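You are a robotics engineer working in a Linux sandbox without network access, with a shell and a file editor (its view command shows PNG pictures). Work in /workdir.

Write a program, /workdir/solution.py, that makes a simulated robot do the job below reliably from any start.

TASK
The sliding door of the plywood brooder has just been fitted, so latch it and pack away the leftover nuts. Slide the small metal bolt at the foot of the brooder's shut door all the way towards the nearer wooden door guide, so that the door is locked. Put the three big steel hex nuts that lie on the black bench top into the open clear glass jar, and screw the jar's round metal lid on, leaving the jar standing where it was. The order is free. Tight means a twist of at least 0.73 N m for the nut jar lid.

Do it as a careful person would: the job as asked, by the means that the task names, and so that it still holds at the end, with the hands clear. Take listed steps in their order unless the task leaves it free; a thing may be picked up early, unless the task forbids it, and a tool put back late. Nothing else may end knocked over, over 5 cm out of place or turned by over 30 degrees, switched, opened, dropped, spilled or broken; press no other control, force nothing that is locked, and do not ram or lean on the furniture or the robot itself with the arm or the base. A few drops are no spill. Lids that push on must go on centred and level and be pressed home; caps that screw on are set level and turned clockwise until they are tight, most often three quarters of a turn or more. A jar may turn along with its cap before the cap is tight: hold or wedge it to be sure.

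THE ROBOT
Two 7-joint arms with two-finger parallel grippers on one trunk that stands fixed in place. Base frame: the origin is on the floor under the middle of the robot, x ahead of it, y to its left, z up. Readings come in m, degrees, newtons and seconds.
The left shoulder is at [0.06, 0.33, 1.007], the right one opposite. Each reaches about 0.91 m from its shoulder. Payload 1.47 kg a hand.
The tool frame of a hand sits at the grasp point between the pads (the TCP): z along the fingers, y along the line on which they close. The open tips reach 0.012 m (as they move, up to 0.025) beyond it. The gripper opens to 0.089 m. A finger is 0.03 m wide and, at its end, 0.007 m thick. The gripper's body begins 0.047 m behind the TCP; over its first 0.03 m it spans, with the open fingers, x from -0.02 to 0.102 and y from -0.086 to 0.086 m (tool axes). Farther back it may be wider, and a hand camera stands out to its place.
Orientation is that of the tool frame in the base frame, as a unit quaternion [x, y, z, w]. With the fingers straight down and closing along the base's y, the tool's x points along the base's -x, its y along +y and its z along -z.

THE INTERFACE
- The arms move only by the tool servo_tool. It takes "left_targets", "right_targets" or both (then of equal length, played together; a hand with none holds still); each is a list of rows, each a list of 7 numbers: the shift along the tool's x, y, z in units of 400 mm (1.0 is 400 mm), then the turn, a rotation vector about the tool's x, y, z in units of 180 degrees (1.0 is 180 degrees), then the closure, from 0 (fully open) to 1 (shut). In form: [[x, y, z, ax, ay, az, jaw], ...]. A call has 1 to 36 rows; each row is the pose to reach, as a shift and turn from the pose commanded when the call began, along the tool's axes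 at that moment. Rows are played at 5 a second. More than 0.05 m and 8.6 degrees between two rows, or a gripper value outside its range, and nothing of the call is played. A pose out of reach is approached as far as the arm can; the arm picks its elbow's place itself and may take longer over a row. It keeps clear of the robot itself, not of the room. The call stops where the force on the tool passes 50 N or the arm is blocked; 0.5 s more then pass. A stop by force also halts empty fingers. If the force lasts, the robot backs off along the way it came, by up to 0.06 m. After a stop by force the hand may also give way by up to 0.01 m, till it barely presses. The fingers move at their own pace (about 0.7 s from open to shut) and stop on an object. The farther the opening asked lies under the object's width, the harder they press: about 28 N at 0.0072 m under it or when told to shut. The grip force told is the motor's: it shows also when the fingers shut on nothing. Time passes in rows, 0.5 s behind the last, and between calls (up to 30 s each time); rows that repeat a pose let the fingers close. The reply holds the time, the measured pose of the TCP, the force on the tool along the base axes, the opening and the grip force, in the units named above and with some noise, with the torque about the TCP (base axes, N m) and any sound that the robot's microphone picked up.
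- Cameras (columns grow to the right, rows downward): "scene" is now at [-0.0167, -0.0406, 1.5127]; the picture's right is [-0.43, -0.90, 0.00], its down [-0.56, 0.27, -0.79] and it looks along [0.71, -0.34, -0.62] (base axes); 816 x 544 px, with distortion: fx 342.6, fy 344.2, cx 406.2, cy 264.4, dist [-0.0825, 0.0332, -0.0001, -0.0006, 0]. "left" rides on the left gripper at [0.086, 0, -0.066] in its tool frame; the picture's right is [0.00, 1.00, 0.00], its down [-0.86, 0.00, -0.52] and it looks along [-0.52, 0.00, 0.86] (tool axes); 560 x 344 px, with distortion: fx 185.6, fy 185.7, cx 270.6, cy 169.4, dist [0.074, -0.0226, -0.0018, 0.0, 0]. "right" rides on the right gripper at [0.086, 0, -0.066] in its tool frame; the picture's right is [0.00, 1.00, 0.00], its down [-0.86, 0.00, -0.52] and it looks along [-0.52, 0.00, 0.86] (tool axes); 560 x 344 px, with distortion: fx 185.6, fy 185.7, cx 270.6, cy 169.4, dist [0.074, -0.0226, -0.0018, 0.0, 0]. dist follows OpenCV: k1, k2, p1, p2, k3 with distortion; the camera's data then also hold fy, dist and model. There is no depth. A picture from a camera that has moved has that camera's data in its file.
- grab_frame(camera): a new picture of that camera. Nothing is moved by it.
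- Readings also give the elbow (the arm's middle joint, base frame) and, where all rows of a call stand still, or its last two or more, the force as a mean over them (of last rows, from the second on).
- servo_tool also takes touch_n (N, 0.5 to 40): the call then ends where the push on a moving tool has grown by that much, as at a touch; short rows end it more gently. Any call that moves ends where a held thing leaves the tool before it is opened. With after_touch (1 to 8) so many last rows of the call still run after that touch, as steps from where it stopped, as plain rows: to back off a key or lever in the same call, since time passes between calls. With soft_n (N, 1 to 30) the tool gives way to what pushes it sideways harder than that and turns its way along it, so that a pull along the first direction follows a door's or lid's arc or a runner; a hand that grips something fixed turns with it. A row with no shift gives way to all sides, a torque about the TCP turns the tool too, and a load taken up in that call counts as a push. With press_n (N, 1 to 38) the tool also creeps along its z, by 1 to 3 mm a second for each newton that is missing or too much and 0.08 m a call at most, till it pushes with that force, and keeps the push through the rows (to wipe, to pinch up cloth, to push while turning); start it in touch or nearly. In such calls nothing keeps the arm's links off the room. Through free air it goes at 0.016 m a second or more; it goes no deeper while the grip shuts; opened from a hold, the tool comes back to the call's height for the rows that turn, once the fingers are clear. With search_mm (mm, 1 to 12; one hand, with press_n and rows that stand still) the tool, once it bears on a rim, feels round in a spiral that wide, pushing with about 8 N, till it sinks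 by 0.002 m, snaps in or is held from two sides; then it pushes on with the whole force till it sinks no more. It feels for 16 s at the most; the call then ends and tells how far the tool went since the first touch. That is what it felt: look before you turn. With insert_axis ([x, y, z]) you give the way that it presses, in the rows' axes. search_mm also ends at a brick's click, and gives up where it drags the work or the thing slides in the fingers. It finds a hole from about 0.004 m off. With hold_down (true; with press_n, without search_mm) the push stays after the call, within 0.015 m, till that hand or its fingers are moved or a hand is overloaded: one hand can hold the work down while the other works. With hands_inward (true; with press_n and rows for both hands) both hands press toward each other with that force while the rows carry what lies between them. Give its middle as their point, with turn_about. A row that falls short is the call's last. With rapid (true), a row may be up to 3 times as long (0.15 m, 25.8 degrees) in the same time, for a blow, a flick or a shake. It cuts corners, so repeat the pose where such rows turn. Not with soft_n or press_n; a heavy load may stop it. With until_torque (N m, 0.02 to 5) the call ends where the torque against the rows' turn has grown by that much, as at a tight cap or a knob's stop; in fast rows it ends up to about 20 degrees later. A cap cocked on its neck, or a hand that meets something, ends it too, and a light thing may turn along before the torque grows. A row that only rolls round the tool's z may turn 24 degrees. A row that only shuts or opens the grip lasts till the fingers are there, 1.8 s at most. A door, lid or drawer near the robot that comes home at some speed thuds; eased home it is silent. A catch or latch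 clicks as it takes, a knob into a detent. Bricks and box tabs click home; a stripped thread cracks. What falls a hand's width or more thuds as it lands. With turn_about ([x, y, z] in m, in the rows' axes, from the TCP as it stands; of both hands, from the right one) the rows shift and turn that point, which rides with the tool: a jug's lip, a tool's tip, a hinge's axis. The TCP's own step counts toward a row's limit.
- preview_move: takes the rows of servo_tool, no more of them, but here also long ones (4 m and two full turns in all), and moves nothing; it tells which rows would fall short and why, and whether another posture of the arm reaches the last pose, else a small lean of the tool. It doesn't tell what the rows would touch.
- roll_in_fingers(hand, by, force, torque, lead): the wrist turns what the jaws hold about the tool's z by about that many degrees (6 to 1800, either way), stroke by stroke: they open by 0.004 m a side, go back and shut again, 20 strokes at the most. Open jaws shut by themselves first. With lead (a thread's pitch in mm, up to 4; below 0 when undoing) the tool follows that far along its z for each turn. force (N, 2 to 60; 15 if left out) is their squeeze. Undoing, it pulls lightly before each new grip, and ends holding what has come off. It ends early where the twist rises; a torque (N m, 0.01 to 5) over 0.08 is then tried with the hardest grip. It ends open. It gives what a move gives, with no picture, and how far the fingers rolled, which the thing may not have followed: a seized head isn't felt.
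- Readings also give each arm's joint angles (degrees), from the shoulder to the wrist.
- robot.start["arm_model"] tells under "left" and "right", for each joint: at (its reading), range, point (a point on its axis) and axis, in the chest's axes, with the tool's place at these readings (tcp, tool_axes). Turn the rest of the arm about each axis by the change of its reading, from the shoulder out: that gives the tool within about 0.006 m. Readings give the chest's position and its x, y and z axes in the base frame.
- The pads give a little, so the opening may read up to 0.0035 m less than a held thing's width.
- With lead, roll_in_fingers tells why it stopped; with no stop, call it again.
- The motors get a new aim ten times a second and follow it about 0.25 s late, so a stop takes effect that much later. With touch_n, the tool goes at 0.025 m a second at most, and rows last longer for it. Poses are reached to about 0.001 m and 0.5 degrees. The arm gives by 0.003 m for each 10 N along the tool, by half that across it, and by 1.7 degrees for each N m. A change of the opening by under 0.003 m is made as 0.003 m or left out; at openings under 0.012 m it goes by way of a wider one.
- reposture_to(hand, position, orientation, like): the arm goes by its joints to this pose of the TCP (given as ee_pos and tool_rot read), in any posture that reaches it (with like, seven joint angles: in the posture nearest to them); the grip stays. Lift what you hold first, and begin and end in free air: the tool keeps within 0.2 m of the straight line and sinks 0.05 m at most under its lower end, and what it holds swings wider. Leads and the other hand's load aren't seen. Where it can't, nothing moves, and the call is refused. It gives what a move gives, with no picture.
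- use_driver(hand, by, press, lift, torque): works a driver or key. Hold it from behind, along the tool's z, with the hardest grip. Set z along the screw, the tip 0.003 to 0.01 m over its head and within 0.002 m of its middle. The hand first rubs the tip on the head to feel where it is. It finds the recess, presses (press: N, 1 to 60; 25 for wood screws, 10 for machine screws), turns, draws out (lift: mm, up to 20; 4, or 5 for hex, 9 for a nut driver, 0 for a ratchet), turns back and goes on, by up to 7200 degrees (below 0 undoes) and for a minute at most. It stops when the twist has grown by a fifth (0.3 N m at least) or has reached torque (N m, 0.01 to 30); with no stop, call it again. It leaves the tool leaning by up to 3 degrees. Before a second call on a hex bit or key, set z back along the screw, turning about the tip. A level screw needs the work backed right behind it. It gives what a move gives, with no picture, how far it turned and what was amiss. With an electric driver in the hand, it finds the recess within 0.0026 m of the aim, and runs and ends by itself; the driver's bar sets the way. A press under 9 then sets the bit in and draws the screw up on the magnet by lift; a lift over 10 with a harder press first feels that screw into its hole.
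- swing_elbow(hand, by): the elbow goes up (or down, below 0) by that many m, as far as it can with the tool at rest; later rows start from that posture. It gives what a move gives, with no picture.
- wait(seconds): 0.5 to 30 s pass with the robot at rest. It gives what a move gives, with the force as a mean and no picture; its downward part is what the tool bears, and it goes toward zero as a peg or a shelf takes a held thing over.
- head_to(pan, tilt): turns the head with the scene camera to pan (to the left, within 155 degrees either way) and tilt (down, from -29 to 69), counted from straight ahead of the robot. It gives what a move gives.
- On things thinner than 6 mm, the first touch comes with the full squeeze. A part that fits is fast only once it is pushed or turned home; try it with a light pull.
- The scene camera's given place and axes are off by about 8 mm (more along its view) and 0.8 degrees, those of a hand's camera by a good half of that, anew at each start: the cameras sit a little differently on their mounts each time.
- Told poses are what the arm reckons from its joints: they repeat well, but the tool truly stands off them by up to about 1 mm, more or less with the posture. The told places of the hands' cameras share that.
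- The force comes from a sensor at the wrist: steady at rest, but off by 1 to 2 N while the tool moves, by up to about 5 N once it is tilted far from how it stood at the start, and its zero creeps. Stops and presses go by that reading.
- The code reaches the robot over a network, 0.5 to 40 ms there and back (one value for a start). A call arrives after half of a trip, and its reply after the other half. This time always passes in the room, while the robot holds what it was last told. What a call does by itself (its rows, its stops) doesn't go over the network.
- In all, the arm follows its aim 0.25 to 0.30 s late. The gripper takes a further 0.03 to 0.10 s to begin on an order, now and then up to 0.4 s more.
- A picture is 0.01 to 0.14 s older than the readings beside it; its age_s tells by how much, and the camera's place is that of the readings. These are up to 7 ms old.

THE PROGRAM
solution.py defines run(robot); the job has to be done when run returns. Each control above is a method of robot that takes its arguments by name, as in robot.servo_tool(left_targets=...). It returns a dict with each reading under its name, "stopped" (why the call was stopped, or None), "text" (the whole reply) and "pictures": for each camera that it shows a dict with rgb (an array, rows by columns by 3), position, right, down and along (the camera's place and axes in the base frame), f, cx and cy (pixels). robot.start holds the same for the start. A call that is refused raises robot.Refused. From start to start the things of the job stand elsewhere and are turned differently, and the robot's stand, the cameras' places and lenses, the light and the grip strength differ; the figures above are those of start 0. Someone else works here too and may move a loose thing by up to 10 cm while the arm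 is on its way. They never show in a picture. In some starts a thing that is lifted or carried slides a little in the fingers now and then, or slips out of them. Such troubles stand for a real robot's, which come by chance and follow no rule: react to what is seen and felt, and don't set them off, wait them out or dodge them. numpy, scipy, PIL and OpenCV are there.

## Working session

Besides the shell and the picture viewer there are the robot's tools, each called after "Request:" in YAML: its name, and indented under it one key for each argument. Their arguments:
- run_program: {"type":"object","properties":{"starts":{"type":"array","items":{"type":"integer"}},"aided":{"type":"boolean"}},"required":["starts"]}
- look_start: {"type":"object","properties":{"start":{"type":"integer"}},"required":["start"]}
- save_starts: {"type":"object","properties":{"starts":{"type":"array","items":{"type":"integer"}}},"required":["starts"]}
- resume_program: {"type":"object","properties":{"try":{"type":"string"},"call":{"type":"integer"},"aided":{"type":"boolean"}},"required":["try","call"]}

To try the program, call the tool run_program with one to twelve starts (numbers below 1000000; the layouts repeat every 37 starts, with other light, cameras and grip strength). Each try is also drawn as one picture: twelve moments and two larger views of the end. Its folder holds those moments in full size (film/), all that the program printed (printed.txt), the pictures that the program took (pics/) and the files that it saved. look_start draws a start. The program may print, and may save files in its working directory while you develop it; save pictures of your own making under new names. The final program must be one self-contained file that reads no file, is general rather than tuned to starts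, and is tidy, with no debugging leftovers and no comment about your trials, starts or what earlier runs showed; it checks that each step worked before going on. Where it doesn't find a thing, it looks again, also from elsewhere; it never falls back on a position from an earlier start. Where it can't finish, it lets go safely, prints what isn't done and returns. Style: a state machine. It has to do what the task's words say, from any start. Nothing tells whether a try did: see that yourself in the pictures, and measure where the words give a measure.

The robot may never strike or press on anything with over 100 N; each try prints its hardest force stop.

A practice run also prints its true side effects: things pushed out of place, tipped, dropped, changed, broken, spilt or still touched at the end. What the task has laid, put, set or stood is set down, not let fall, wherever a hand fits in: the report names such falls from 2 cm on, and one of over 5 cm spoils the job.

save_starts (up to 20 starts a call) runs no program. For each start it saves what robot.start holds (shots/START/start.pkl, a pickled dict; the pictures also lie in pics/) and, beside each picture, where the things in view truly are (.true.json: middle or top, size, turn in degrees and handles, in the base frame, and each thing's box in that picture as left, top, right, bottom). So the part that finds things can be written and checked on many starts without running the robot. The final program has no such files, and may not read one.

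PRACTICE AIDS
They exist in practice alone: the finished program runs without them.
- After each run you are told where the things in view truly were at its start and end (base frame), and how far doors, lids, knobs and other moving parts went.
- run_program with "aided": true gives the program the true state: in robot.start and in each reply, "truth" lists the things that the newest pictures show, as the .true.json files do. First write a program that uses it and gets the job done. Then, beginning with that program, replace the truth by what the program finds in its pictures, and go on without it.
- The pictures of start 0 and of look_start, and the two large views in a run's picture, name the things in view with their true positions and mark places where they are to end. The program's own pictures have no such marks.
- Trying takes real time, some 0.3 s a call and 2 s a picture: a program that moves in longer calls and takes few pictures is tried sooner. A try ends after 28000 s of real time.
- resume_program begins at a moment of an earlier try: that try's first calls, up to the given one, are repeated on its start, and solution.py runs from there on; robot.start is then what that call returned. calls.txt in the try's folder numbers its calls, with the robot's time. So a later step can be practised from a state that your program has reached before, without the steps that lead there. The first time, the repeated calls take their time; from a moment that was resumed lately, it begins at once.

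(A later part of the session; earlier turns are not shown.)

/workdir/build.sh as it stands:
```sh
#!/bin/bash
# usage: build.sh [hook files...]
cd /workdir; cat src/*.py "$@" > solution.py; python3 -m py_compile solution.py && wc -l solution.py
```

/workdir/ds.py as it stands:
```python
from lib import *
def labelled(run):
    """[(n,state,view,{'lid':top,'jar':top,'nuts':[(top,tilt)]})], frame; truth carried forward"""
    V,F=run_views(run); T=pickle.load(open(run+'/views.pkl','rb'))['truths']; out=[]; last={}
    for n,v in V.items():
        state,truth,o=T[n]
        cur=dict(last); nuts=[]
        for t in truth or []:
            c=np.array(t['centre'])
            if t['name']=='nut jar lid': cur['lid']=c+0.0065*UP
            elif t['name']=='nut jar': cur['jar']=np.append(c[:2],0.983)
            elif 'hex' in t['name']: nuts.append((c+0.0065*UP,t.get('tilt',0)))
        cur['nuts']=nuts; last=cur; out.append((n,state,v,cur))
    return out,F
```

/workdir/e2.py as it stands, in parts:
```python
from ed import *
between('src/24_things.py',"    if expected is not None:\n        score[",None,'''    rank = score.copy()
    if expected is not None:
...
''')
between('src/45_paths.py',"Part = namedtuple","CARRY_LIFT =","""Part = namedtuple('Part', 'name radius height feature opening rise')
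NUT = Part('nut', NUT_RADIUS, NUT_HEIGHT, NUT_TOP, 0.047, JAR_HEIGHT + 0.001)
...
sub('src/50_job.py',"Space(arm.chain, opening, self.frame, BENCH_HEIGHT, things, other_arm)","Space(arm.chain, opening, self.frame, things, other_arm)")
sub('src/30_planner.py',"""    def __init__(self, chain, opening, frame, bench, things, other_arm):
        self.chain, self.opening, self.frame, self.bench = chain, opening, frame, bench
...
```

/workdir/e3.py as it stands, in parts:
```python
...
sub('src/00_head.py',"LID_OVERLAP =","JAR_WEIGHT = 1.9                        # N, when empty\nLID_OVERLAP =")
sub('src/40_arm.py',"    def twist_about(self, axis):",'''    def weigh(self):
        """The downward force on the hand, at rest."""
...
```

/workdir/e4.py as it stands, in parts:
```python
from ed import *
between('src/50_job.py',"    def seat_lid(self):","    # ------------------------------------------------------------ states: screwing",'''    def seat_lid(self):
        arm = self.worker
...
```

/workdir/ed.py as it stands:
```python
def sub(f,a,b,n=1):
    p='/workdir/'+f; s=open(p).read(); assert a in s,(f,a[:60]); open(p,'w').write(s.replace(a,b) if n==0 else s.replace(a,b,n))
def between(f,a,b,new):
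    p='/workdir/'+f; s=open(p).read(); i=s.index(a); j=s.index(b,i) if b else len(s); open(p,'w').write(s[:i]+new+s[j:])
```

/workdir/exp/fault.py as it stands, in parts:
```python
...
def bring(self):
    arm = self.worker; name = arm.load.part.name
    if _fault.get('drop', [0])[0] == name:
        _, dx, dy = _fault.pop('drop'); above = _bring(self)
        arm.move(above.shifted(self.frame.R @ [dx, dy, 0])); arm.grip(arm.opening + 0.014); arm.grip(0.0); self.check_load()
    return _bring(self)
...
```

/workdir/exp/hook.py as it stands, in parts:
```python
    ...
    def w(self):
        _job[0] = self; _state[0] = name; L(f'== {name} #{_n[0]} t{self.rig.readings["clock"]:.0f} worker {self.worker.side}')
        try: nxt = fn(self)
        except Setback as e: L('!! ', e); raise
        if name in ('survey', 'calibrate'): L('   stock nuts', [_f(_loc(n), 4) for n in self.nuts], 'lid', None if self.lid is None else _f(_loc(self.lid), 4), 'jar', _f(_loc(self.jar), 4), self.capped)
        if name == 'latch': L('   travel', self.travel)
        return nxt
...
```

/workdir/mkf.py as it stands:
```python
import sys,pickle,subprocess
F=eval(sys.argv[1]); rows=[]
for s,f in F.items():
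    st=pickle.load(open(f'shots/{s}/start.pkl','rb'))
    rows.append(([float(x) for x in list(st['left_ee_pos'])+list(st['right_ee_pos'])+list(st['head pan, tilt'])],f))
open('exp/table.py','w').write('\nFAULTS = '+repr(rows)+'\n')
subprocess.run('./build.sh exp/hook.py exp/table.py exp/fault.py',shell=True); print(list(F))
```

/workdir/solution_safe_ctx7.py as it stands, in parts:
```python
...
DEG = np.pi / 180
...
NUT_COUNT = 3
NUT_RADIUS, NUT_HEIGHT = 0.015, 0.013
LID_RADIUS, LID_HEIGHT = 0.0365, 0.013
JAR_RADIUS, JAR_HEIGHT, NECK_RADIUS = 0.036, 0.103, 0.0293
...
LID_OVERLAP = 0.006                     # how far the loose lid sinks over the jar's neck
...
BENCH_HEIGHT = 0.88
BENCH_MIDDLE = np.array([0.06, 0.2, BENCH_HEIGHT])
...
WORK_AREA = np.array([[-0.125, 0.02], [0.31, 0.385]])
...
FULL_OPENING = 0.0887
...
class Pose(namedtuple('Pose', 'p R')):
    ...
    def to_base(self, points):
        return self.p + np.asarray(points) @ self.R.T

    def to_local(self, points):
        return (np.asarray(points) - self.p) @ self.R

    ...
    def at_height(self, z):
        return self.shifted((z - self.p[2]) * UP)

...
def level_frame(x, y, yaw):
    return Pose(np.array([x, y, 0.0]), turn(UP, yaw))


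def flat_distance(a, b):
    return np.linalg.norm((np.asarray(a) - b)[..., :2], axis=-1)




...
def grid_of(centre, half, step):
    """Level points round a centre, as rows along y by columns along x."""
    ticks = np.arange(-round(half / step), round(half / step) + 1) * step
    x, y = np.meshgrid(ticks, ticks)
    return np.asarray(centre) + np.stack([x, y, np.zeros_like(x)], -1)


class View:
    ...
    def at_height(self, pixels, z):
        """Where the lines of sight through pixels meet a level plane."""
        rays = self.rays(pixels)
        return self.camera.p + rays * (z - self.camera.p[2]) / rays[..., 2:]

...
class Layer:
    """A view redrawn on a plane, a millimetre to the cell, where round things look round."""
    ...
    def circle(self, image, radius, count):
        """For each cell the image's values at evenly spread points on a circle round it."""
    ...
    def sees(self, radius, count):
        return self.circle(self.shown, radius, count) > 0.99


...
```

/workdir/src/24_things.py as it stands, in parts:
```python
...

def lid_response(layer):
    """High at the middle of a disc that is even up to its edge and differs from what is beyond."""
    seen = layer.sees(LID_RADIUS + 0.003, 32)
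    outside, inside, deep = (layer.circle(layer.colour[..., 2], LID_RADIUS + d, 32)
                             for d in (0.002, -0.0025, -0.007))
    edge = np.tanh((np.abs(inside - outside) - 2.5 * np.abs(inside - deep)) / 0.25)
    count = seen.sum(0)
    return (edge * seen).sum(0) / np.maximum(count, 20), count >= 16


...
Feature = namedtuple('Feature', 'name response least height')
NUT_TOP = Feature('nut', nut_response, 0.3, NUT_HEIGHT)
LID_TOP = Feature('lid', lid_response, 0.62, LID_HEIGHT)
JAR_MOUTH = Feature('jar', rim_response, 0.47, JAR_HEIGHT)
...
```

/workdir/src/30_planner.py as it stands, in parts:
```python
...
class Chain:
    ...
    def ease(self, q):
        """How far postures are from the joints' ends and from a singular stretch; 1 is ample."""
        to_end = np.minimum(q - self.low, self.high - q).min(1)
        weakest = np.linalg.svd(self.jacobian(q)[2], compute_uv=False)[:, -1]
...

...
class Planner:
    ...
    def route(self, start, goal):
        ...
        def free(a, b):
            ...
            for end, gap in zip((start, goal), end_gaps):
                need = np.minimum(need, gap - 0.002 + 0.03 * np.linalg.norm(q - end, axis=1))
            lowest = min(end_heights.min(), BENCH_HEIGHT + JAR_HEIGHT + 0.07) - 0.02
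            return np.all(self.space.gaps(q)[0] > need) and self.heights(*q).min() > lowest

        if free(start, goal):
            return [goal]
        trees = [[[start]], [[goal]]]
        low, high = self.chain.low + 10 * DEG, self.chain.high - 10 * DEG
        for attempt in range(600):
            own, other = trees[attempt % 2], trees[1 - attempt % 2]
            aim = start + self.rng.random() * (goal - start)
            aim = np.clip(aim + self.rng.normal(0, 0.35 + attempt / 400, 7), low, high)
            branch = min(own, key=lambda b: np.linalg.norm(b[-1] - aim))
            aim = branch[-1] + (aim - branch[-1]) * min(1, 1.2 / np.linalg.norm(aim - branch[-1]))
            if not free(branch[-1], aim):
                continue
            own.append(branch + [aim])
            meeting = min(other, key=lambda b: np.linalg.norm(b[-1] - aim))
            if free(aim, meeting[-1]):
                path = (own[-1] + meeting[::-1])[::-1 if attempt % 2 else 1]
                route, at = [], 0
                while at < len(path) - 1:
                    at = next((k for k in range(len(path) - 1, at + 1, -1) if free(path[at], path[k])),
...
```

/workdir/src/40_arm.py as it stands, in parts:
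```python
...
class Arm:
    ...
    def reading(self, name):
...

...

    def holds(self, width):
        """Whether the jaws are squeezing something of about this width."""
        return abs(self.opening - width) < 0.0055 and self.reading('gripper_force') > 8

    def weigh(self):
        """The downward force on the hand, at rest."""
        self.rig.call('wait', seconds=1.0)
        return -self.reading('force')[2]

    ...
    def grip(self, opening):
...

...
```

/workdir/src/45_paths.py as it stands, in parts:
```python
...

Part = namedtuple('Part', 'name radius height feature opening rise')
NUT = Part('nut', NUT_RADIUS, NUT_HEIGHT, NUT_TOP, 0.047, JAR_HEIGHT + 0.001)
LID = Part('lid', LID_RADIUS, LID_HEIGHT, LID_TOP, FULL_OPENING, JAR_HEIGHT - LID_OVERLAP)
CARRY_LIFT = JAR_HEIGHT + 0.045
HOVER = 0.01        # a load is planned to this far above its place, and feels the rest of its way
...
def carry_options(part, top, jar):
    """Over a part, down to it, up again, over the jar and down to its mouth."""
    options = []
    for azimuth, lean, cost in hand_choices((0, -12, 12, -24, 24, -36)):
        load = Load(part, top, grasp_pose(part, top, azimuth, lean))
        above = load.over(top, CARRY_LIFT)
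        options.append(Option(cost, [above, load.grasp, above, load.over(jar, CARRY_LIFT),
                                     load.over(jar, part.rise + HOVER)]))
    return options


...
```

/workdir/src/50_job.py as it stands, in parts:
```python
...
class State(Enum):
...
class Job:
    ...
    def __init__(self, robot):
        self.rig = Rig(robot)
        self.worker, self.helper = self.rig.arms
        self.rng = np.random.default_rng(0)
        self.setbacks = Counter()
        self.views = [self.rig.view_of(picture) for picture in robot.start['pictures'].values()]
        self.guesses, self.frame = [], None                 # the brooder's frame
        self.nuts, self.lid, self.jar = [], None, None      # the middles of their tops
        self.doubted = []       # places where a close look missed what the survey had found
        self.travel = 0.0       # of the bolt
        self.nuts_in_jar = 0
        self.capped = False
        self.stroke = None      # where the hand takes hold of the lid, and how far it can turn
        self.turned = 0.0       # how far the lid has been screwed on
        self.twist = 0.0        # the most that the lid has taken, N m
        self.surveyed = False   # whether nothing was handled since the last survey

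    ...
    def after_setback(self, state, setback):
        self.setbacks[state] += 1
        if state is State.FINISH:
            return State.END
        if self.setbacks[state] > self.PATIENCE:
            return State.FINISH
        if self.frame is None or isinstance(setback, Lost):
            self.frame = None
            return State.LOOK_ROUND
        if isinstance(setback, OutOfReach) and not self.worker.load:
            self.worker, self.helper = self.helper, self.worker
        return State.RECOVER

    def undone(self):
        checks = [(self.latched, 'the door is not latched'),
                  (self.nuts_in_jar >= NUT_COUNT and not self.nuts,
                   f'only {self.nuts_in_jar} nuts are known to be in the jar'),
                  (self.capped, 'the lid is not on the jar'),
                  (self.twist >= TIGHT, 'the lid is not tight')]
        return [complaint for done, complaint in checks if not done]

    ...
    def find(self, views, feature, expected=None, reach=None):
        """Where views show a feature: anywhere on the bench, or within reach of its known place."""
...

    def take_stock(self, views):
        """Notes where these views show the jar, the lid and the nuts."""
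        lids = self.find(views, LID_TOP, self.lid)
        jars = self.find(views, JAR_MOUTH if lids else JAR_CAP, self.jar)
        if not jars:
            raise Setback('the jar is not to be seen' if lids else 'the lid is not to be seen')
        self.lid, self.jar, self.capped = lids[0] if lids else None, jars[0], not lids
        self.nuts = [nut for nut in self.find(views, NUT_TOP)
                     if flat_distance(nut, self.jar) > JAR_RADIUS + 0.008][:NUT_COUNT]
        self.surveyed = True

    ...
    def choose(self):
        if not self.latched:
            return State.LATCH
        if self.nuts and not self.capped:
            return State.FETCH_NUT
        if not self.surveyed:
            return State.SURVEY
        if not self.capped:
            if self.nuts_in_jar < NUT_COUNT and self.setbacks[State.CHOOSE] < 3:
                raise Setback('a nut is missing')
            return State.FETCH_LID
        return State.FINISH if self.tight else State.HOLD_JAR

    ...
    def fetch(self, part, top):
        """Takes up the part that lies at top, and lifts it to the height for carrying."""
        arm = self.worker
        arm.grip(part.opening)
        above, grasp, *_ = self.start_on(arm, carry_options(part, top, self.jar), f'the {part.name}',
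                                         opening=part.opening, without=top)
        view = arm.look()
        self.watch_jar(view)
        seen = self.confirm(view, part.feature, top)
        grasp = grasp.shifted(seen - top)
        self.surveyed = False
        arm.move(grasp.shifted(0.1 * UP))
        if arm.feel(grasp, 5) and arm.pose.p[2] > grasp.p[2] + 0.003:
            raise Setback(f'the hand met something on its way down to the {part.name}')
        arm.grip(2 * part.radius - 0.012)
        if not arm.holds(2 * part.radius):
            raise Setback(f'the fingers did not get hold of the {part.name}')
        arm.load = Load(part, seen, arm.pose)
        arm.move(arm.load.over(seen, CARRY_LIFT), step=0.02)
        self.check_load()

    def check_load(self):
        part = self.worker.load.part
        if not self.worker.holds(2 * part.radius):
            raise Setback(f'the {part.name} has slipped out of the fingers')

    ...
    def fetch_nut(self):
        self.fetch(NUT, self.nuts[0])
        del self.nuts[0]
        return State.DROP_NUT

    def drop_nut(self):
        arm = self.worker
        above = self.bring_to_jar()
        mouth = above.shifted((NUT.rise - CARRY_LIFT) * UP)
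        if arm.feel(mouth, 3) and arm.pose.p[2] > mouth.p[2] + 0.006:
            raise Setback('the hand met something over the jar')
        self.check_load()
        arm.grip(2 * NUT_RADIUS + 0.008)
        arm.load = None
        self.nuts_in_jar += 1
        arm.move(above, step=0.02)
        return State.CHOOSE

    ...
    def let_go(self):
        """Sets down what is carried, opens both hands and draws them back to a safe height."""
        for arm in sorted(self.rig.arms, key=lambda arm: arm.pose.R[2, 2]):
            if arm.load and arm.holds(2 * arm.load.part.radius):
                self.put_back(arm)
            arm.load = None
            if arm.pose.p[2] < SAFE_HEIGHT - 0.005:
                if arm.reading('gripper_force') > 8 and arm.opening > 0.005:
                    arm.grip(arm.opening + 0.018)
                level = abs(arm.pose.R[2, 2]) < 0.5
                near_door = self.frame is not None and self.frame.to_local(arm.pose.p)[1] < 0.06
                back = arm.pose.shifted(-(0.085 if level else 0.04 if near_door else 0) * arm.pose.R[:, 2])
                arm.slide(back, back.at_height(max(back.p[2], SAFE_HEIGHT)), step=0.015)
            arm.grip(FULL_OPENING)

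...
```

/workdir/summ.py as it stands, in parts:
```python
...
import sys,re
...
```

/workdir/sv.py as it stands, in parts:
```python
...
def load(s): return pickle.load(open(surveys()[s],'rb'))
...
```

View /workdir/v/edge.png

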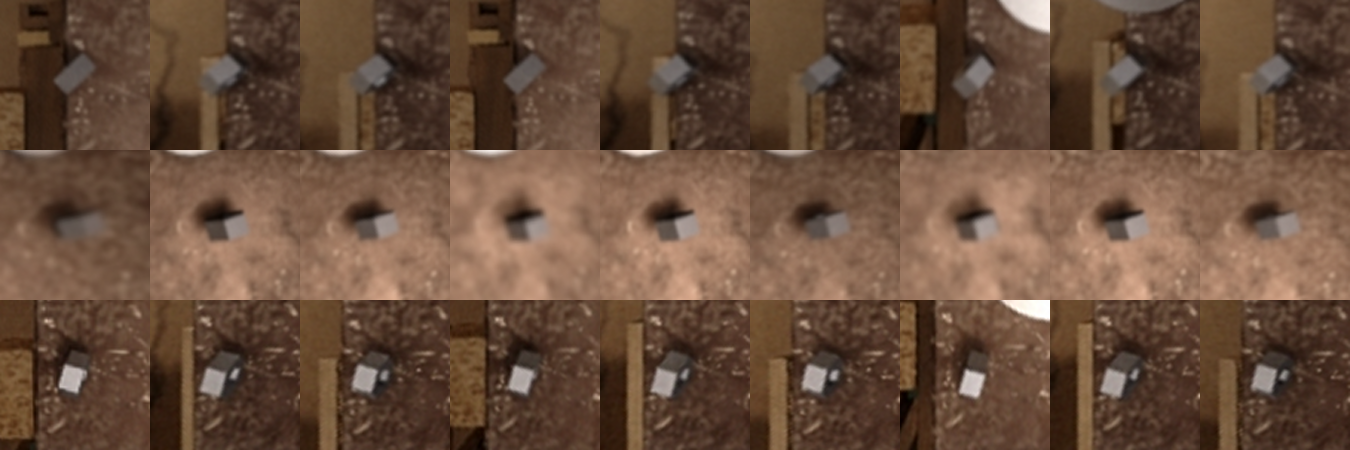

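```bash
cd /workdir && cat > t28.py <<'E'
from ds import *
import glob
def blob_response(layer):
    pale = layer.colour[..., 2] - layer.colour[..., 0]
    around = np.sort(layer.circle(pale, 0.023, 12), axis=0)
    return layer.circle(pale, 0.005, 8).mean(0) - around[-2], layer.sees(0.023, 12).all(0)
def scores(vs,F,h=0.015):
    mid=F.to_base(BENCH_MIDDLE); plane=level_frame(*mid[:2],0).at_height(BENCH_HEIGHT+h); pts=grid_of(plane.p,0.26,0.001)
    S=np.sort([np.where(seen,s,0) for s,seen in (blob_response(Layer(v,plane,0.26)) for v in vs)],axis=0)[-2:].mean(0)
    l=F.to_local(pts)[...,:2]; return S*np.all((WORK_AREA[0]<l)&(l<WORK_AREA[1]),-1),pts
for run in ['runs/029_start3','runs/029_start13','runs/029_start14']+sorted(glob.glob('runs/02[678]_start*')):
    D,F=labelled(run); sv=[d for d in D if d[1]=='survey']; out=[]
    for k in range(0,len(sv)-2,3):
        t=sv[k+2][3]
        if 'lid' not in t or t['lid'][2]>0.95: continue
        S,pts=scores([d[2] for d in sv[k:k+3]],F)
        S[flat_distance(pts,t['jar'])<0.044]=0; S[flat_distance(pts,t['lid'])<0.044]=0
        loose=[(x,tilt) for x,tilt in t['nuts'] if flat_distance(x,t['jar'])>0.045]; txt=''
        for x,tilt in loose:
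            m=flat_distance(pts,x)<0.02; near=S*m; w=np.maximum(near-0.65*near.max(),0); c=np.tensordot(w,pts,2)/w.sum()
            txt+=f'{"E" if 60<tilt<120 else "f"}{near.max():.2f}/{flat_distance(c,x)*1000:.0f}mm '; S[flat_distance(pts,x)<0.025]=0
        out.append(txt+f'fp{S.max():.2f}'+(str(F.to_local(pts.reshape(-1,3)[S.argmax()])[:2].round(2)) if S.max()>0.08 else ''))
    print(run[5:],' | '.join(out))
E
python3 t28.py
```

```text
029_start3 f0.34/2mm f0.34/2mm E0.48/1mm fp0.13[0.24 0.34] | E0.44/1mm fp0.24[0.23 0.37] | E0.48/1mm fp0.19[0.09 0.35] | E0.46/1mm fp0.17[0.24 0.34] | E0.48/1mm fp0.14[0.24 0.34]
029_start13 f0.38/1mm E0.33/6mm f0.52/3mm fp0.13[-0.08  0.04] | f0.39/1mm E0.33/6mm fp0.25[-0.09  0.04] | E0.33/6mm fp0.17[-0.08  0.04] | E0.32/6mm fp0.18[0.13 0.36] | E0.33/6mm fp0.14[-0.08  0.04] | E0.33/6mm fp0.19[-0.08  0.04]
029_start14 f0.33/0mm f0.32/1mm E0.52/3mm fp0.19[0.24 0.34] | E0.51/2mm fp0.20[0.24 0.34] | E0.52/3mm fp0.20[-0.09  0.04] | E0.50/3mm fp0.19[0.23 0.37] | E0.52/3mm fp0.22[0.24 0.34]
026_start148 fp0.10[-0.03  0.31]
026_start149 fp0.28[-0.03  0.37]
026_start150 fp0.28[-0.03  0.37]
026_start151 fp0.23[0.04 0.38]
026_start152 fp0.23[-0.    0.35]
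026_start153 f0.23/1mm fp0.21[-0.11  0.32] | fp0.25[-0.11  0.32]
026_start154 fp0.23[0.13 0.34]
026_start155 fp0.12[0.02 0.38]
026_start156 fp0.24[0.02 0.34]
026_start157 fp0.19[0.   0.36]
026_start158 fp0.08
026_start159 fp0.22[0.14 0.34]
027_start160 f0.31/1mm f0.27/2mm fp0.10[0.03 0.32] | fp0.12[0.14 0.12]
027_start161 fp0.21[0.06 0.35]
027_start162 fp0.20[-0.06  0.32]
027_start163 fp0.22[0.17 0.34]
027_start164 fp0.09[-0.01  0.05]
027_start165 fp0.10[-0.03  0.33]
027_start166 fp0.20[0.2  0.34]
027_start167 f0.33/1mm f0.33/1mm f0.36/2mm fp0.13[-0.1   0.04] | fp0.09[-0.11  0.29]
027_start168 fp0.11[-0.1   0.15]
027_start169 f0.35/1mm f0.34/1mm f0.37/0mm fp0.20[0.13 0.32] | f0.35/1mm f0.36/2mm f0.36/1mm fp0.24[0.04 0.36] | fp0.20[0.19 0.31]
027_start170 fp0.24[0.14 0.12]
027_start171 fp0.12[0.14 0.12]
028_start172 fp0.20[0.02 0.37]
028_start173 fp0.22[-0.05  0.32]
028_start174 f0.33/1mm f0.34/2mm f0.45/2mm fp0.12[-0.12  0.33] | fp0.13[-0.12  0.37]
028_start175 fp0.24[0.17 0.37]
028_start176 fp0.20[-0.    0.36]
028_start177 fp0.25[-0.02  0.37]
028_start178 fp0.14[0.02 0.38]
028_start179 fp0.25[0.25 0.34]
028_start180 fp0.24[0.14 0.34]
028_start181 fp0.31[0.3  0.28]
028_start182 fp0.32[0.3  0.38]
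028_start183 fp0.23[0.16 0.34]
```

```bash
cd /workdir && cat runs/0{19,2?,3?}_start*/log.txt 2>/dev/null | grep "^   dev" | python3 -c "
import sys,re,numpy as np
R=[l.split() for l in sys.stdin]; A=np.array([(float(r[1]),float(r[3])) for r in R])
for lo,hi in ((-9,0),(0,.3),(.3,.6),(.6,1),(1,1.5),(1.5,9)):
    m=(A[:,1]>=lo)&(A[:,1]<hi); d=A[m,0]
    if len(d): print(lo,hi,len(d),'med',np.median(d),'p90',np.percentile(d,90).round(),'max',d.max())
for r in R:
    if float(r[1])>11: print(' '.join(r))
"; python3 -c "
import pickle;st=pickle.load(open('shots/0/start.pkl','rb'));print(st['arm_model']['right']['range'])"
```

```text
0 0.3 4 med 6.5 p90 26.0 max 33.0
0.3 0.6 4 med 4.0 p90 7.0 max 8.0
0.6 1 13 med 2.0 p90 3.0 max 9.0
1 1.5 18 med 2.0 p90 4.0 max 8.0
1.5 9 35 med 2.0 p90 4.0 max 6.0
dev 33 ease 0.20 [46 55 -137 69 42 168 115] [26 -19 12 7 -3 -18 33]
[[-175.0, 175.0], [-116.0, 118.0], [-175.0, 175.0], [-3.0, 181.0], [-175.0, 175.0], [-95.0, 178.0], [-175.0, 175.0]]
```

```bash
cd /workdir && python3 - <<'E'
from ed import *
f='src/30_planner.py'
sub(f,"self.chain.low + 10 * DEG, self.chain.high - 10 * DEG","self.chain.low + 20 * DEG, self.chain.high - 20 * DEG")
sub(f,"            if not free(branch[-1], aim):","            if self.chain.ease(aim[None])[0] < 0.4 or not free(branch[-1], aim):")
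sub(f,"range(600)","range(1000)")
sub(f,"0.35 + attempt / 400","0.35 + attempt / 600")

f='src/24_things.py'
sub(f,"def lid_response(",'''def lump_response(layer):
    """High at the middle of a small lump of steel, such as a nut that stands on its edge."""
    pale = layer.colour[..., 2] - layer.colour[..., 0]
    around = np.sort(layer.circle(pale, 0.023, 12), axis=0)
    return layer.circle(pale, 0.005, 8).mean(0) - around[-2], layer.sees(0.023, 12).all(0)


def lid_response(''')
sub(f,"LID_TOP = ","NUT_LUMP = Feature('tumbled nut', lump_response, 0.22, NUT_RADIUS)\nLID_TOP = ")

f='src/45_paths.py'
between(f,"Part = namedtuple","CARRY_LIFT =","""Part = namedtuple('Part', 'feature radius height widths opening rise')
NUT = Part(NUT_TOP, NUT_RADIUS, NUT_HEIGHT, (2 * NUT_RADIUS,), 0.047, JAR_HEIGHT + 0.001)
TUMBLED_NUT = NUT._replace(feature=NUT_LUMP, height=NUT_RADIUS, opening=0.052,
                           widths=(NUT_HEIGHT, 2 * NUT_RADIUS))
LID = Part(LID_TOP, LID_RADIUS, LID_HEIGHT, (2 * LID_RADIUS,), FULL_OPENING,
           JAR_HEIGHT - LID_OVERLAP)
""")
sub(f,"(0, -12, 12, -24, 24, -36)","(0, -12, 12, -24, 24, -36, 33)")

f='src/40_arm.py'
between(f,"    def holds(","    def weigh(",'''    def holds(self, *widths):
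        """Whether the jaws are squeezing something of about this width, or between these."""
        return (min(widths) - 0.0055 < self.opening < max(widths) + 0.0055
                and self.reading('gripper_force') > 8)

''')
f='src/50_job.py'
sub(f,"part.name}","part.feature.name}",0)
sub(f,"arm.grip(2 * part.radius - 0.012)\n        if not arm.holds(2 * part.radius):","arm.grip(min(part.widths) - 0.012)\n        if not arm.holds(*part.widths):")
sub(f,"self.worker.holds(2 * part.radius)","self.worker.holds(*part.widths)")
sub(f,"arm.holds(2 * arm.load.part.radius)","arm.holds(*arm.load.part.widths)")
sub(f,"arm.grip(2 * NUT_RADIUS + 0.008)","arm.grip(arm.opening + 0.008)")
sub(f,"self.fetch(NUT, self.nuts[0])","self.fetch(self.nut_kind, self.nuts[0])")
sub(f,"        self.doubted = []  ","        self.nut_kind = NUT\n        self.doubted = []  ")
between(f,"        self.nuts = [nut for nut in self.find(views, NUT_TOP)","        self.surveyed = True","""        self.nut_kind, self.nuts = NUT, self.loose(views, NUT_TOP)[:NUT_COUNT]
        if not self.nuts and not self.capped and self.nuts_in_jar < NUT_COUNT:
            self.nut_kind, self.nuts = TUMBLED_NUT, self.loose(views, NUT_LUMP)[:1]
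""")
sub(f,"    def take_stock(self, views):",'''    def loose(self, views, feature):
        """The places of a feature that belong neither to the jar nor to the lid."""
        return [place for place in self.find(views, feature)
                if all(top is None or flat_distance(place, top) > JAR_RADIUS + 0.008
                       for top in (self.jar, self.lid))]

    def take_stock(self, views):''')
sub(f,"        if self.setbacks[state] > self.PATIENCE:\n","        if self.given_up(state) and state not in (State.LATCH, State.FETCH_NUT):\n")
sub(f,"    def undone(self):",'''    def given_up(self, state):
        return self.setbacks[state] > self.PATIENCE

    def undone(self):''')
sub(f,"        if not self.latched:\n            return State.LATCH\n        if self.nuts and not self.capped:","        if not self.latched and not self.given_up(State.LATCH):\n            return State.LATCH\n        if self.nuts and not self.capped and not self.given_up(State.FETCH_NUT):")
E
sed -i 's/out={.nut.:W/out={"tumbled nut":[],"nut":W/' kin.py; sed -i "s/name = arm.load.part.name/name = arm.load.part.feature.name/" exp/fault.py
python3 kin.py "[2,12,31,36]" "[4]" 1; python3 kin.py "[2,9]" "[0,1,2]" 2;  python3 mkf.py "{3:dict(edge=315),13:dict(edge=0,which=-1),14:dict(edge=90),1:dict(edge=200,which=-1)}"
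```

```text
 2 OK   9s rep 0 moved J4 to [-0.047  0.266] 
12 FAIL 33s rep 27 moved J4 to [0.033 0.194] FETCH_NUT: right ! nutx5 | FETCH_NUT: left ! nutx4 | CHOOSE: a nut is missingx3 | HOLD_JAR: right ! hold jarx1
31 FAIL 26s rep 10 moved J4 to [0.009 0.19 ] FETCH_NUT: left ! nutx5 | FETCH_NUT: right ! nutx4 | CHOOSE: a nut is missingx3
36 FAIL 30s rep 16 moved J4 to [0.037 0.2  ] FETCH_NUT: right ! nutx5 | FETCH_NUT: left ! nutx4 | CHOOSE: a nut is missingx3
 2 OK   9s rep 0 moved n2 to [0.148 0.045] 
 9 OK   12s rep 7 moved n2 to [0.217 0.184] FETCH_NUT: right ! nutx1 | FETCH_NUT: left ! nutx1
1634 solution.py
[3, 13, 14, 1]
```

Request:
run_program:
  starts: [3,13,14,1]
  aided: true

```text
start 3: the program ran to its end; ended at 351 s after 172 calls; force stops 0; side effects: none; picture: runs/033_start3/film.png
truly, at the start (base frame, m): brooder door bolt middle [0.632, -0.247, 0.916], slid to 0.022 (shut 0.0, open 0.022); m-sixteen hex nut middle [0.587, -0.092, 0.886], turned -135.0 degrees; nut jar middle [0.467, -0.085, 0.931], turned -135.0 degrees; m-sixteen hex nut middle [0.643, -0.035, 0.886], turned -135.0 degrees; m-sixteen hex nut middle [0.502, -0.191, 0.886], turned -135.0 degrees; nut jar lid middle [0.566, 0.014, 0.886], turned -135.0 degrees; vice jaw middle [0.592, 0.197, 0.821], slid to 0.096 (shut 0.0, open 0.1); brooder door middle [0.695, -0.213, 1.038], slid to -0.0 (shut 0.0, open 0.25)
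truly, at the end (base frame, m): brooder door bolt middle [0.632, -0.247, 0.916], slid to 0.022 (shut 0.0, open 0.022); m-sixteen hex nut middle [0.464, -0.1, 0.89], turned -141.0 degrees; nut jar middle [0.465, -0.084, 0.931], turned -136.0 degrees; m-sixteen hex nut middle [0.471, -0.069, 0.89], turned 154.0 degrees; m-sixteen hex nut middle [0.449, -0.086, 0.902], turned -17.0 degrees; nut jar lid middle [0.465, -0.084, 0.981], turned -34.0 degrees; brooder door middle [0.695, -0.213, 1.038], slid to -0.0 (shut 0.0, open 0.25); vice jaw middle [0.592, 0.197, 0.821], slid to 0.096 (shut 0.0, open 0.1)
truly, parts that move: brooder door bolt slides from 0 (shut) to 22 (open) mm: 22 at the start, 22 to 22 on the way, 22 at the end; vice jaw slides from 0 (shut) to 100 (open) mm: 96 at the start, 96 to 96 on the way, 96 at the end; brooder door slides from 0 (shut) to 250 (open) mm: -0 at the start, -0 to -0 on the way, -0 at the end; vice handle turns from 0 (shut) to 4500 (open) degrees: 4320 at the start, 4320 to 4320 on the way, 4320 at the end
FETCH_NUT: injected: on edge
FETCH_NUT: the tumbled nut is not seen where it was
Done: door latched, nuts in the jar, lid tightened to 1.01 N m.

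start 13: the program ran to its end; ended at 389 s after 187 calls; force stops 0; side effects: none; picture: runs/033_start13/film.png
truly, at the start (base frame, m): brooder door bolt middle [0.562, -0.247, 0.916], slid to 0.022 (shut 0.0, open 0.022); m-sixteen hex nut middle [0.517, -0.091, 0.886], turned -135.0 degrees; nut jar middle [0.397, -0.084, 0.931], turned -135.0 degrees; m-sixteen hex nut middle [0.573, -0.035, 0.886], turned -135.0 degrees; m-sixteen hex nut middle [0.432, -0.19, 0.886], turned -135.0 degrees; nut jar lid middle [0.496, 0.015, 0.886], turned -135.0 degrees; brooder door middle [0.625, -0.212, 1.038], slid to -0.0 (shut 0.0, open 0.25); vice jaw middle [0.521, 0.197, 0.821], slid to 0.096 (shut 0.0, open 0.1)
truly, at the end (base frame, m): brooder door bolt middle [0.562, -0.247, 0.916], slid to 0.022 (shut 0.0, open 0.022); m-sixteen hex nut middle [0.398, -0.099, 0.896], turned -147.0 degrees; nut jar middle [0.397, -0.084, 0.931], turned -135.0 degrees; m-sixteen hex nut middle [0.397, -0.068, 0.903], turned -145.0 degrees; m-sixteen hex nut middle [0.394, -0.068, 0.89], turned -144.0 degrees; nut jar lid middle [0.397, -0.084, 0.981], turned -36.0 degrees; brooder door middle [0.625, -0.212, 1.038], slid to -0.0 (shut 0.0, open 0.25); vice jaw middle [0.521, 0.197, 0.821], slid to 0.096 (shut 0.0, open 0.1)
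truly, parts that move: brooder door bolt slides from 0 (shut) to 22 (open) mm: 22 at the start, 22 to 22 on the way, 22 at the end; brooder door slides from 0 (shut) to 250 (open) mm: -0 at the start, -0 to -0 on the way, -0 at the end; vice jaw slides from 0 (shut) to 100 (open) mm: 96 at the start, 96 to 96 on the way, 96 at the end; vice handle turns from 0 (shut) to 4500 (open) degrees: 4320 at the start, 4320 to 4320 on the way, 4320 at the end
FETCH_NUT: injected: on edge
FETCH_NUT: the right hand was stopped in row 7 (right hand): the held thing left the tool; the commanded pose is now the measured one
FETCH_NUT: the right hand was stopped in row 9 (right hand): the held thing left the tool; the commanded pose is now the measured one
Done: door latched, nuts in the jar, lid tightened to 0.96 N m.

start 14: the program ran to its end; ended at 333 s after 164 calls; force stops 0; side effects: none; picture: runs/033_start14/film.png
truly, at the start (base frame, m): brooder door bolt middle [0.622, 0.34, 0.916], slid to 0.022 (shut 0.0, open 0.022); m-sixteen hex nut middle [0.48, 0.418, 0.886], turned -90.0 degrees; nut jar middle [0.39, 0.338, 0.931], turned -90.0 degrees; m-sixteen hex nut middle [0.48, 0.498, 0.886], turned -90.0 degrees; m-sixteen hex nut middle [0.49, 0.288, 0.886], turned -90.0 degrees; nut jar lid middle [0.39, 0.478, 0.886], turned -90.0 degrees; brooder door middle [0.642, 0.409, 1.038], slid to -0.0 (shut 0.0, open 0.25)
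truly, at the end (base frame, m): brooder door bolt middle [0.622, 0.34, 0.916], slid to 0.022 (shut 0.0, open 0.022); m-sixteen hex nut middle [0.38, 0.349, 0.89], turned -90.0 degrees; nut jar middle [0.391, 0.336, 0.931], turned -91.0 degrees; m-sixteen hex nut middle [0.406, 0.341, 0.897], turned 153.0 degrees; nut jar lid middle [0.391, 0.336, 0.981], turned 7.0 degrees; brooder door middle [0.642, 0.409, 1.038], slid to -0.0 (shut 0.0, open 0.25); vice jaw middle [0.279, 0.608, 0.821], slid to 0.096 (shut 0.0, open 0.1)
truly, parts that move: brooder door bolt slides from 0 (shut) to 22 (open) mm: 22 at the start, 22 to 22 on the way, 22 at the end; brooder door slides from 0 (shut) to 250 (open) mm: -0 at the start, -0 to -0 on the way, -0 at the end; vice jaw slides from 0 (shut) to 100 (open) mm: 96 at the start, 96 to 96 on the way, 96 at the end; vice handle turns from 0 (shut) to 4500 (open) degrees: 4320 at the start, 4320 to 4320 on the way, 4320 at the end
FETCH_NUT: injected: on edge
Done: door latched, nuts in the jar, lid tightened to 0.95 N m.

start 1: the program ran to its end; ended at 352 s after 174 calls; force stops 0; side effects: none; picture: runs/033_start1/film.png
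truly, at the start (base frame, m): brooder door bolt middle [0.666, -0.143, 0.916], slid to 0.022 (shut 0.0, open 0.022); m-sixteen hex nut middle [0.621, 0.013, 0.886], turned -135.0 degrees; nut jar middle [0.501, 0.02, 0.931], turned -135.0 degrees; m-sixteen hex nut middle [0.677, 0.069, 0.886], turned -135.0 degrees; m-sixteen hex nut middle [0.536, -0.086, 0.886], turned -135.0 degrees; brooder door middle [0.729, -0.108, 1.038], slid to -0.0 (shut 0.0, open 0.25)
truly, at the end (base frame, m): brooder door bolt middle [0.666, -0.143, 0.916], slid to 0.022 (shut 0.0, open 0.022); m-sixteen hex nut middle [0.508, 0.031, 0.89], turned -141.0 degrees; nut jar middle [0.501, 0.016, 0.931], turned -147.0 degrees; m-sixteen hex nut middle [0.499, 0.032, 0.903], turned -118.0 degrees; m-sixteen hex nut middle [0.499, 0.001, 0.896], turned 177.0 degrees; nut jar lid middle [0.501, 0.016, 0.981], turned -46.0 degrees; brooder door middle [0.729, -0.108, 1.038], slid to -0.0 (shut 0.0, open 0.25); vice jaw middle [0.521, 0.197, 0.821], slid to 0.096 (shut 0.0, open 0.1); vice handle middle [0.505, 0.213, 0.747], turned to 4320.0 degrees (shut 0.0, open 4500.0)
truly, parts that move: brooder door bolt slides from 0 (shut) to 22 (open) mm: 22 at the start, 22 to 22 on the way, 22 at the end; brooder door slides from 0 (shut) to 250 (open) mm: -0 at the start, -0 to -0 on the way, -0 at the end; vice jaw slides from 0 (shut) to 100 (open) mm: 96 at the start, 96 to 96 on the way, 96 at the end; vice handle turns from 0 (shut) to 4500 (open) degrees: 4320 at the start, 4320 to 4320 on the way, 4320 at the end
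FETCH_NUT: injected: on edge
Done: door latched, nuts in the jar, lid tightened to 0.96 N m.
```

```bash
cd /workdir && python3 summ.py runs/033_start*; ./build.sh; awk 'length>100{print FILENAME": "FNR": "length}' src/*.py | wc -l; python3 -m pyflakes solution.py 2>&1 | head; python3 -m pycodestyle --version 2>&1 | head -1; awk 'length>100{print FILENAME":"FNR": "$0}' src/*.py | sed 's/src\///'
```

```text
033_start1 in 3 n(-4,16) n(0,15) n(-2,8) L-8 jar3:0.73 nut3:0.56 | injected: on edge;
033_start13 in 3 n(-1,17) n(-1,14) n(-1,14) L-7 cap3:0.74 jar3:0.66 nut3:0.42 | injected: on edge; the right hand was stopped in row 7 (right han; the right hand was stopped in row 9 (right han;
033_start14 in 3 n(1,15) n(0,15) n(0,6) L-6 cap3:0.78 jar3:0.69 nut3:0.47 | injected: on edge;
033_start3 in 3 n(1,14) n(-2,17) n(-3,5) L-7 cap1:0.76 cap3:0.75 jar1:0.78 jar3:0.66 nut3:0.32 | injected: on edge; the tumbled nut is not seen where it was;
1497 solution.py
35
python3.13: No module named pyflakes
python3.13: No module named pycodestyle
20_view.py:21:         self.told = Pose(np.array(picture['position'], float), Rotation.from_matrix(axes).as_matrix())
20_view.py:53:         return np.where(ahead[..., None], self.distort(x / z, y / z) * self.focal + self.centre, -1000.0)
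21_brooder.py:61:     facing = [(view, own) for view, own in zip(views, marks) if frame.to_local(view.camera.p)[1] > 0.03]
21_brooder.py:78:     """The brooder's likeliest frame, good to a centimetre or two, and whether it is beyond doubt."""
21_brooder.py:82:         fits = [fit_screws([view], [own], corner, 0.045, 0.003, 7 * DEG, np.linspace(-0.012, 0.012, 5))
21_brooder.py:97:     frame, hits = fit_screws(views, [screw_marks(view) for view in views], frame, 0.044, 0.002, 6 * DEG)
21_brooder.py:113:             knob, *wood = (view.sample(view.blueness, points).mean(1) for points in [knobs] + beside)
22_calibrate.py:42:                 ends[end, own] = view.at_height(matches[own, 2 + 2 * end:4 + 2 * end], BENCH_HEIGHT)[:, :2]
24_things.py:13:         self.colour = np.log(blur(np.maximum(view.sample(view.rgb, points, cv2.INTER_CUBIC), 0), 0.8) + 4)
24_things.py:36:     paler = layer.circle(pale, 0.0098, 12).mean(0) - np.median(layer.circle(pale, 0.019, 12), axis=0)
30_planner.py:118:             squares = (centres ** 2).sum(2)[..., None] - 2 * centres @ others.T + (others ** 2).sum(1)
30_planner.py:120:         own = np.linalg.norm(centres[:, self.WRIST:, None] - centres[:, None, :self.UPPER_ARM], axis=3)
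30_planner.py:171:         plans = [Plan(options[i].cost + s + 0.15 * np.linalg.norm(end - q), options[i].poses, [], end)
30_planner.py:207:         end_gaps, end_heights = self.space.gaps(np.array([start, goal]))[0], self.heights(start, goal)
30_planner.py:236:                     at = next((k for k in range(len(path) - 1, at + 1, -1) if free(path[at], path[k])),
40_arm.py:41:         return Pose(self.reading('ee_pos'), Rotation.from_quat(self.reading('tool_rot')).as_matrix())
40_arm.py:70:         return float((self.reading('torque') + np.cross(self.pose.p - axis, self.reading('force')))[2])
40_arm.py:76:             rows = [[*(now.to_local(pose.p) / 0.4), *(rotvec(now.R.T @ pose.R) / np.pi), self.closure]
45_paths.py:20:         points = points[flat_distance(points, 0) < self.part.radius - 0.005] - self.part.height / 2 * UP
45_paths.py:58:         above, down = (load.over(jar, rise, swing * DEG) for rise in (CARRY_LIFT, load.part.rise + HOVER))
45_paths.py:59:         camera, line = above.to_base(HAND_CAMERA) + (0.02 + 0.03 * misses) * UP, above.R @ [-0.2, 0, 1]
45_paths.py:92:     for (azimuth, cost), tilt in product(((90, 0), (0, 0.5), (180, 0.5), (270, 1)), (27, 20, 34, 42)):
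45_paths.py:122:         options.append(Option(1.5 * cost + (90 - stroke) / 35, [start.shifted(0.06 * UP), start, *arc]))
50_job.py:102:         things += [(top, LID_RADIUS + 0.004, top[2]) for top in (self.lid, self.jar) if top is not None]
50_job.py:103:         things = [thing for thing in things if without is None or flat_distance(thing[0], without) > 0.01]
50_job.py:105:             things.append((self.frame.to_base(BENCH_MIDDLE), 0.2, BENCH_HEIGHT + JAR_HEIGHT + 0.007))
50_job.py:195:         """Takes new pictures with the hands high above all furniture, facing where the door may be."""
50_job.py:204:         pan = np.arctan2(y, x) / DEG + (0, 0, 0, 50, -50, 100, -100)[self.setbacks[State.SEARCH] % 7]
50_job.py:243:         _, ready, home, away = self.start_on(arm, latch_options(self.frame, self.travel), 'the bolt',
50_job.py:277:         above, grasp, *_ = self.start_on(arm, carry_options(part, top, self.jar), f'the {part.feature.name}',
50_job.py:303:             _, above, _ = self.start_on(arm, delivery_options(arm.load, self.jar, misses), 'the jar',
50_job.py:366:             return bool(planner.direct(self.worker.q, strokes) or planner.postured(self.worker.q, strokes))
50_job.py:407:         """Grips the lid at the beginning of a stroke; returns the twist that the free hand reads."""
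50_job.py:418:         """Twists slowly while measuring; where the fingers slip first, brisk twists carry further."""
50_job.py:452:                 back = arm.pose.shifted(-(0.085 if level else 0.04 if near_door else 0) * arm.pose.R[:, 2])
```

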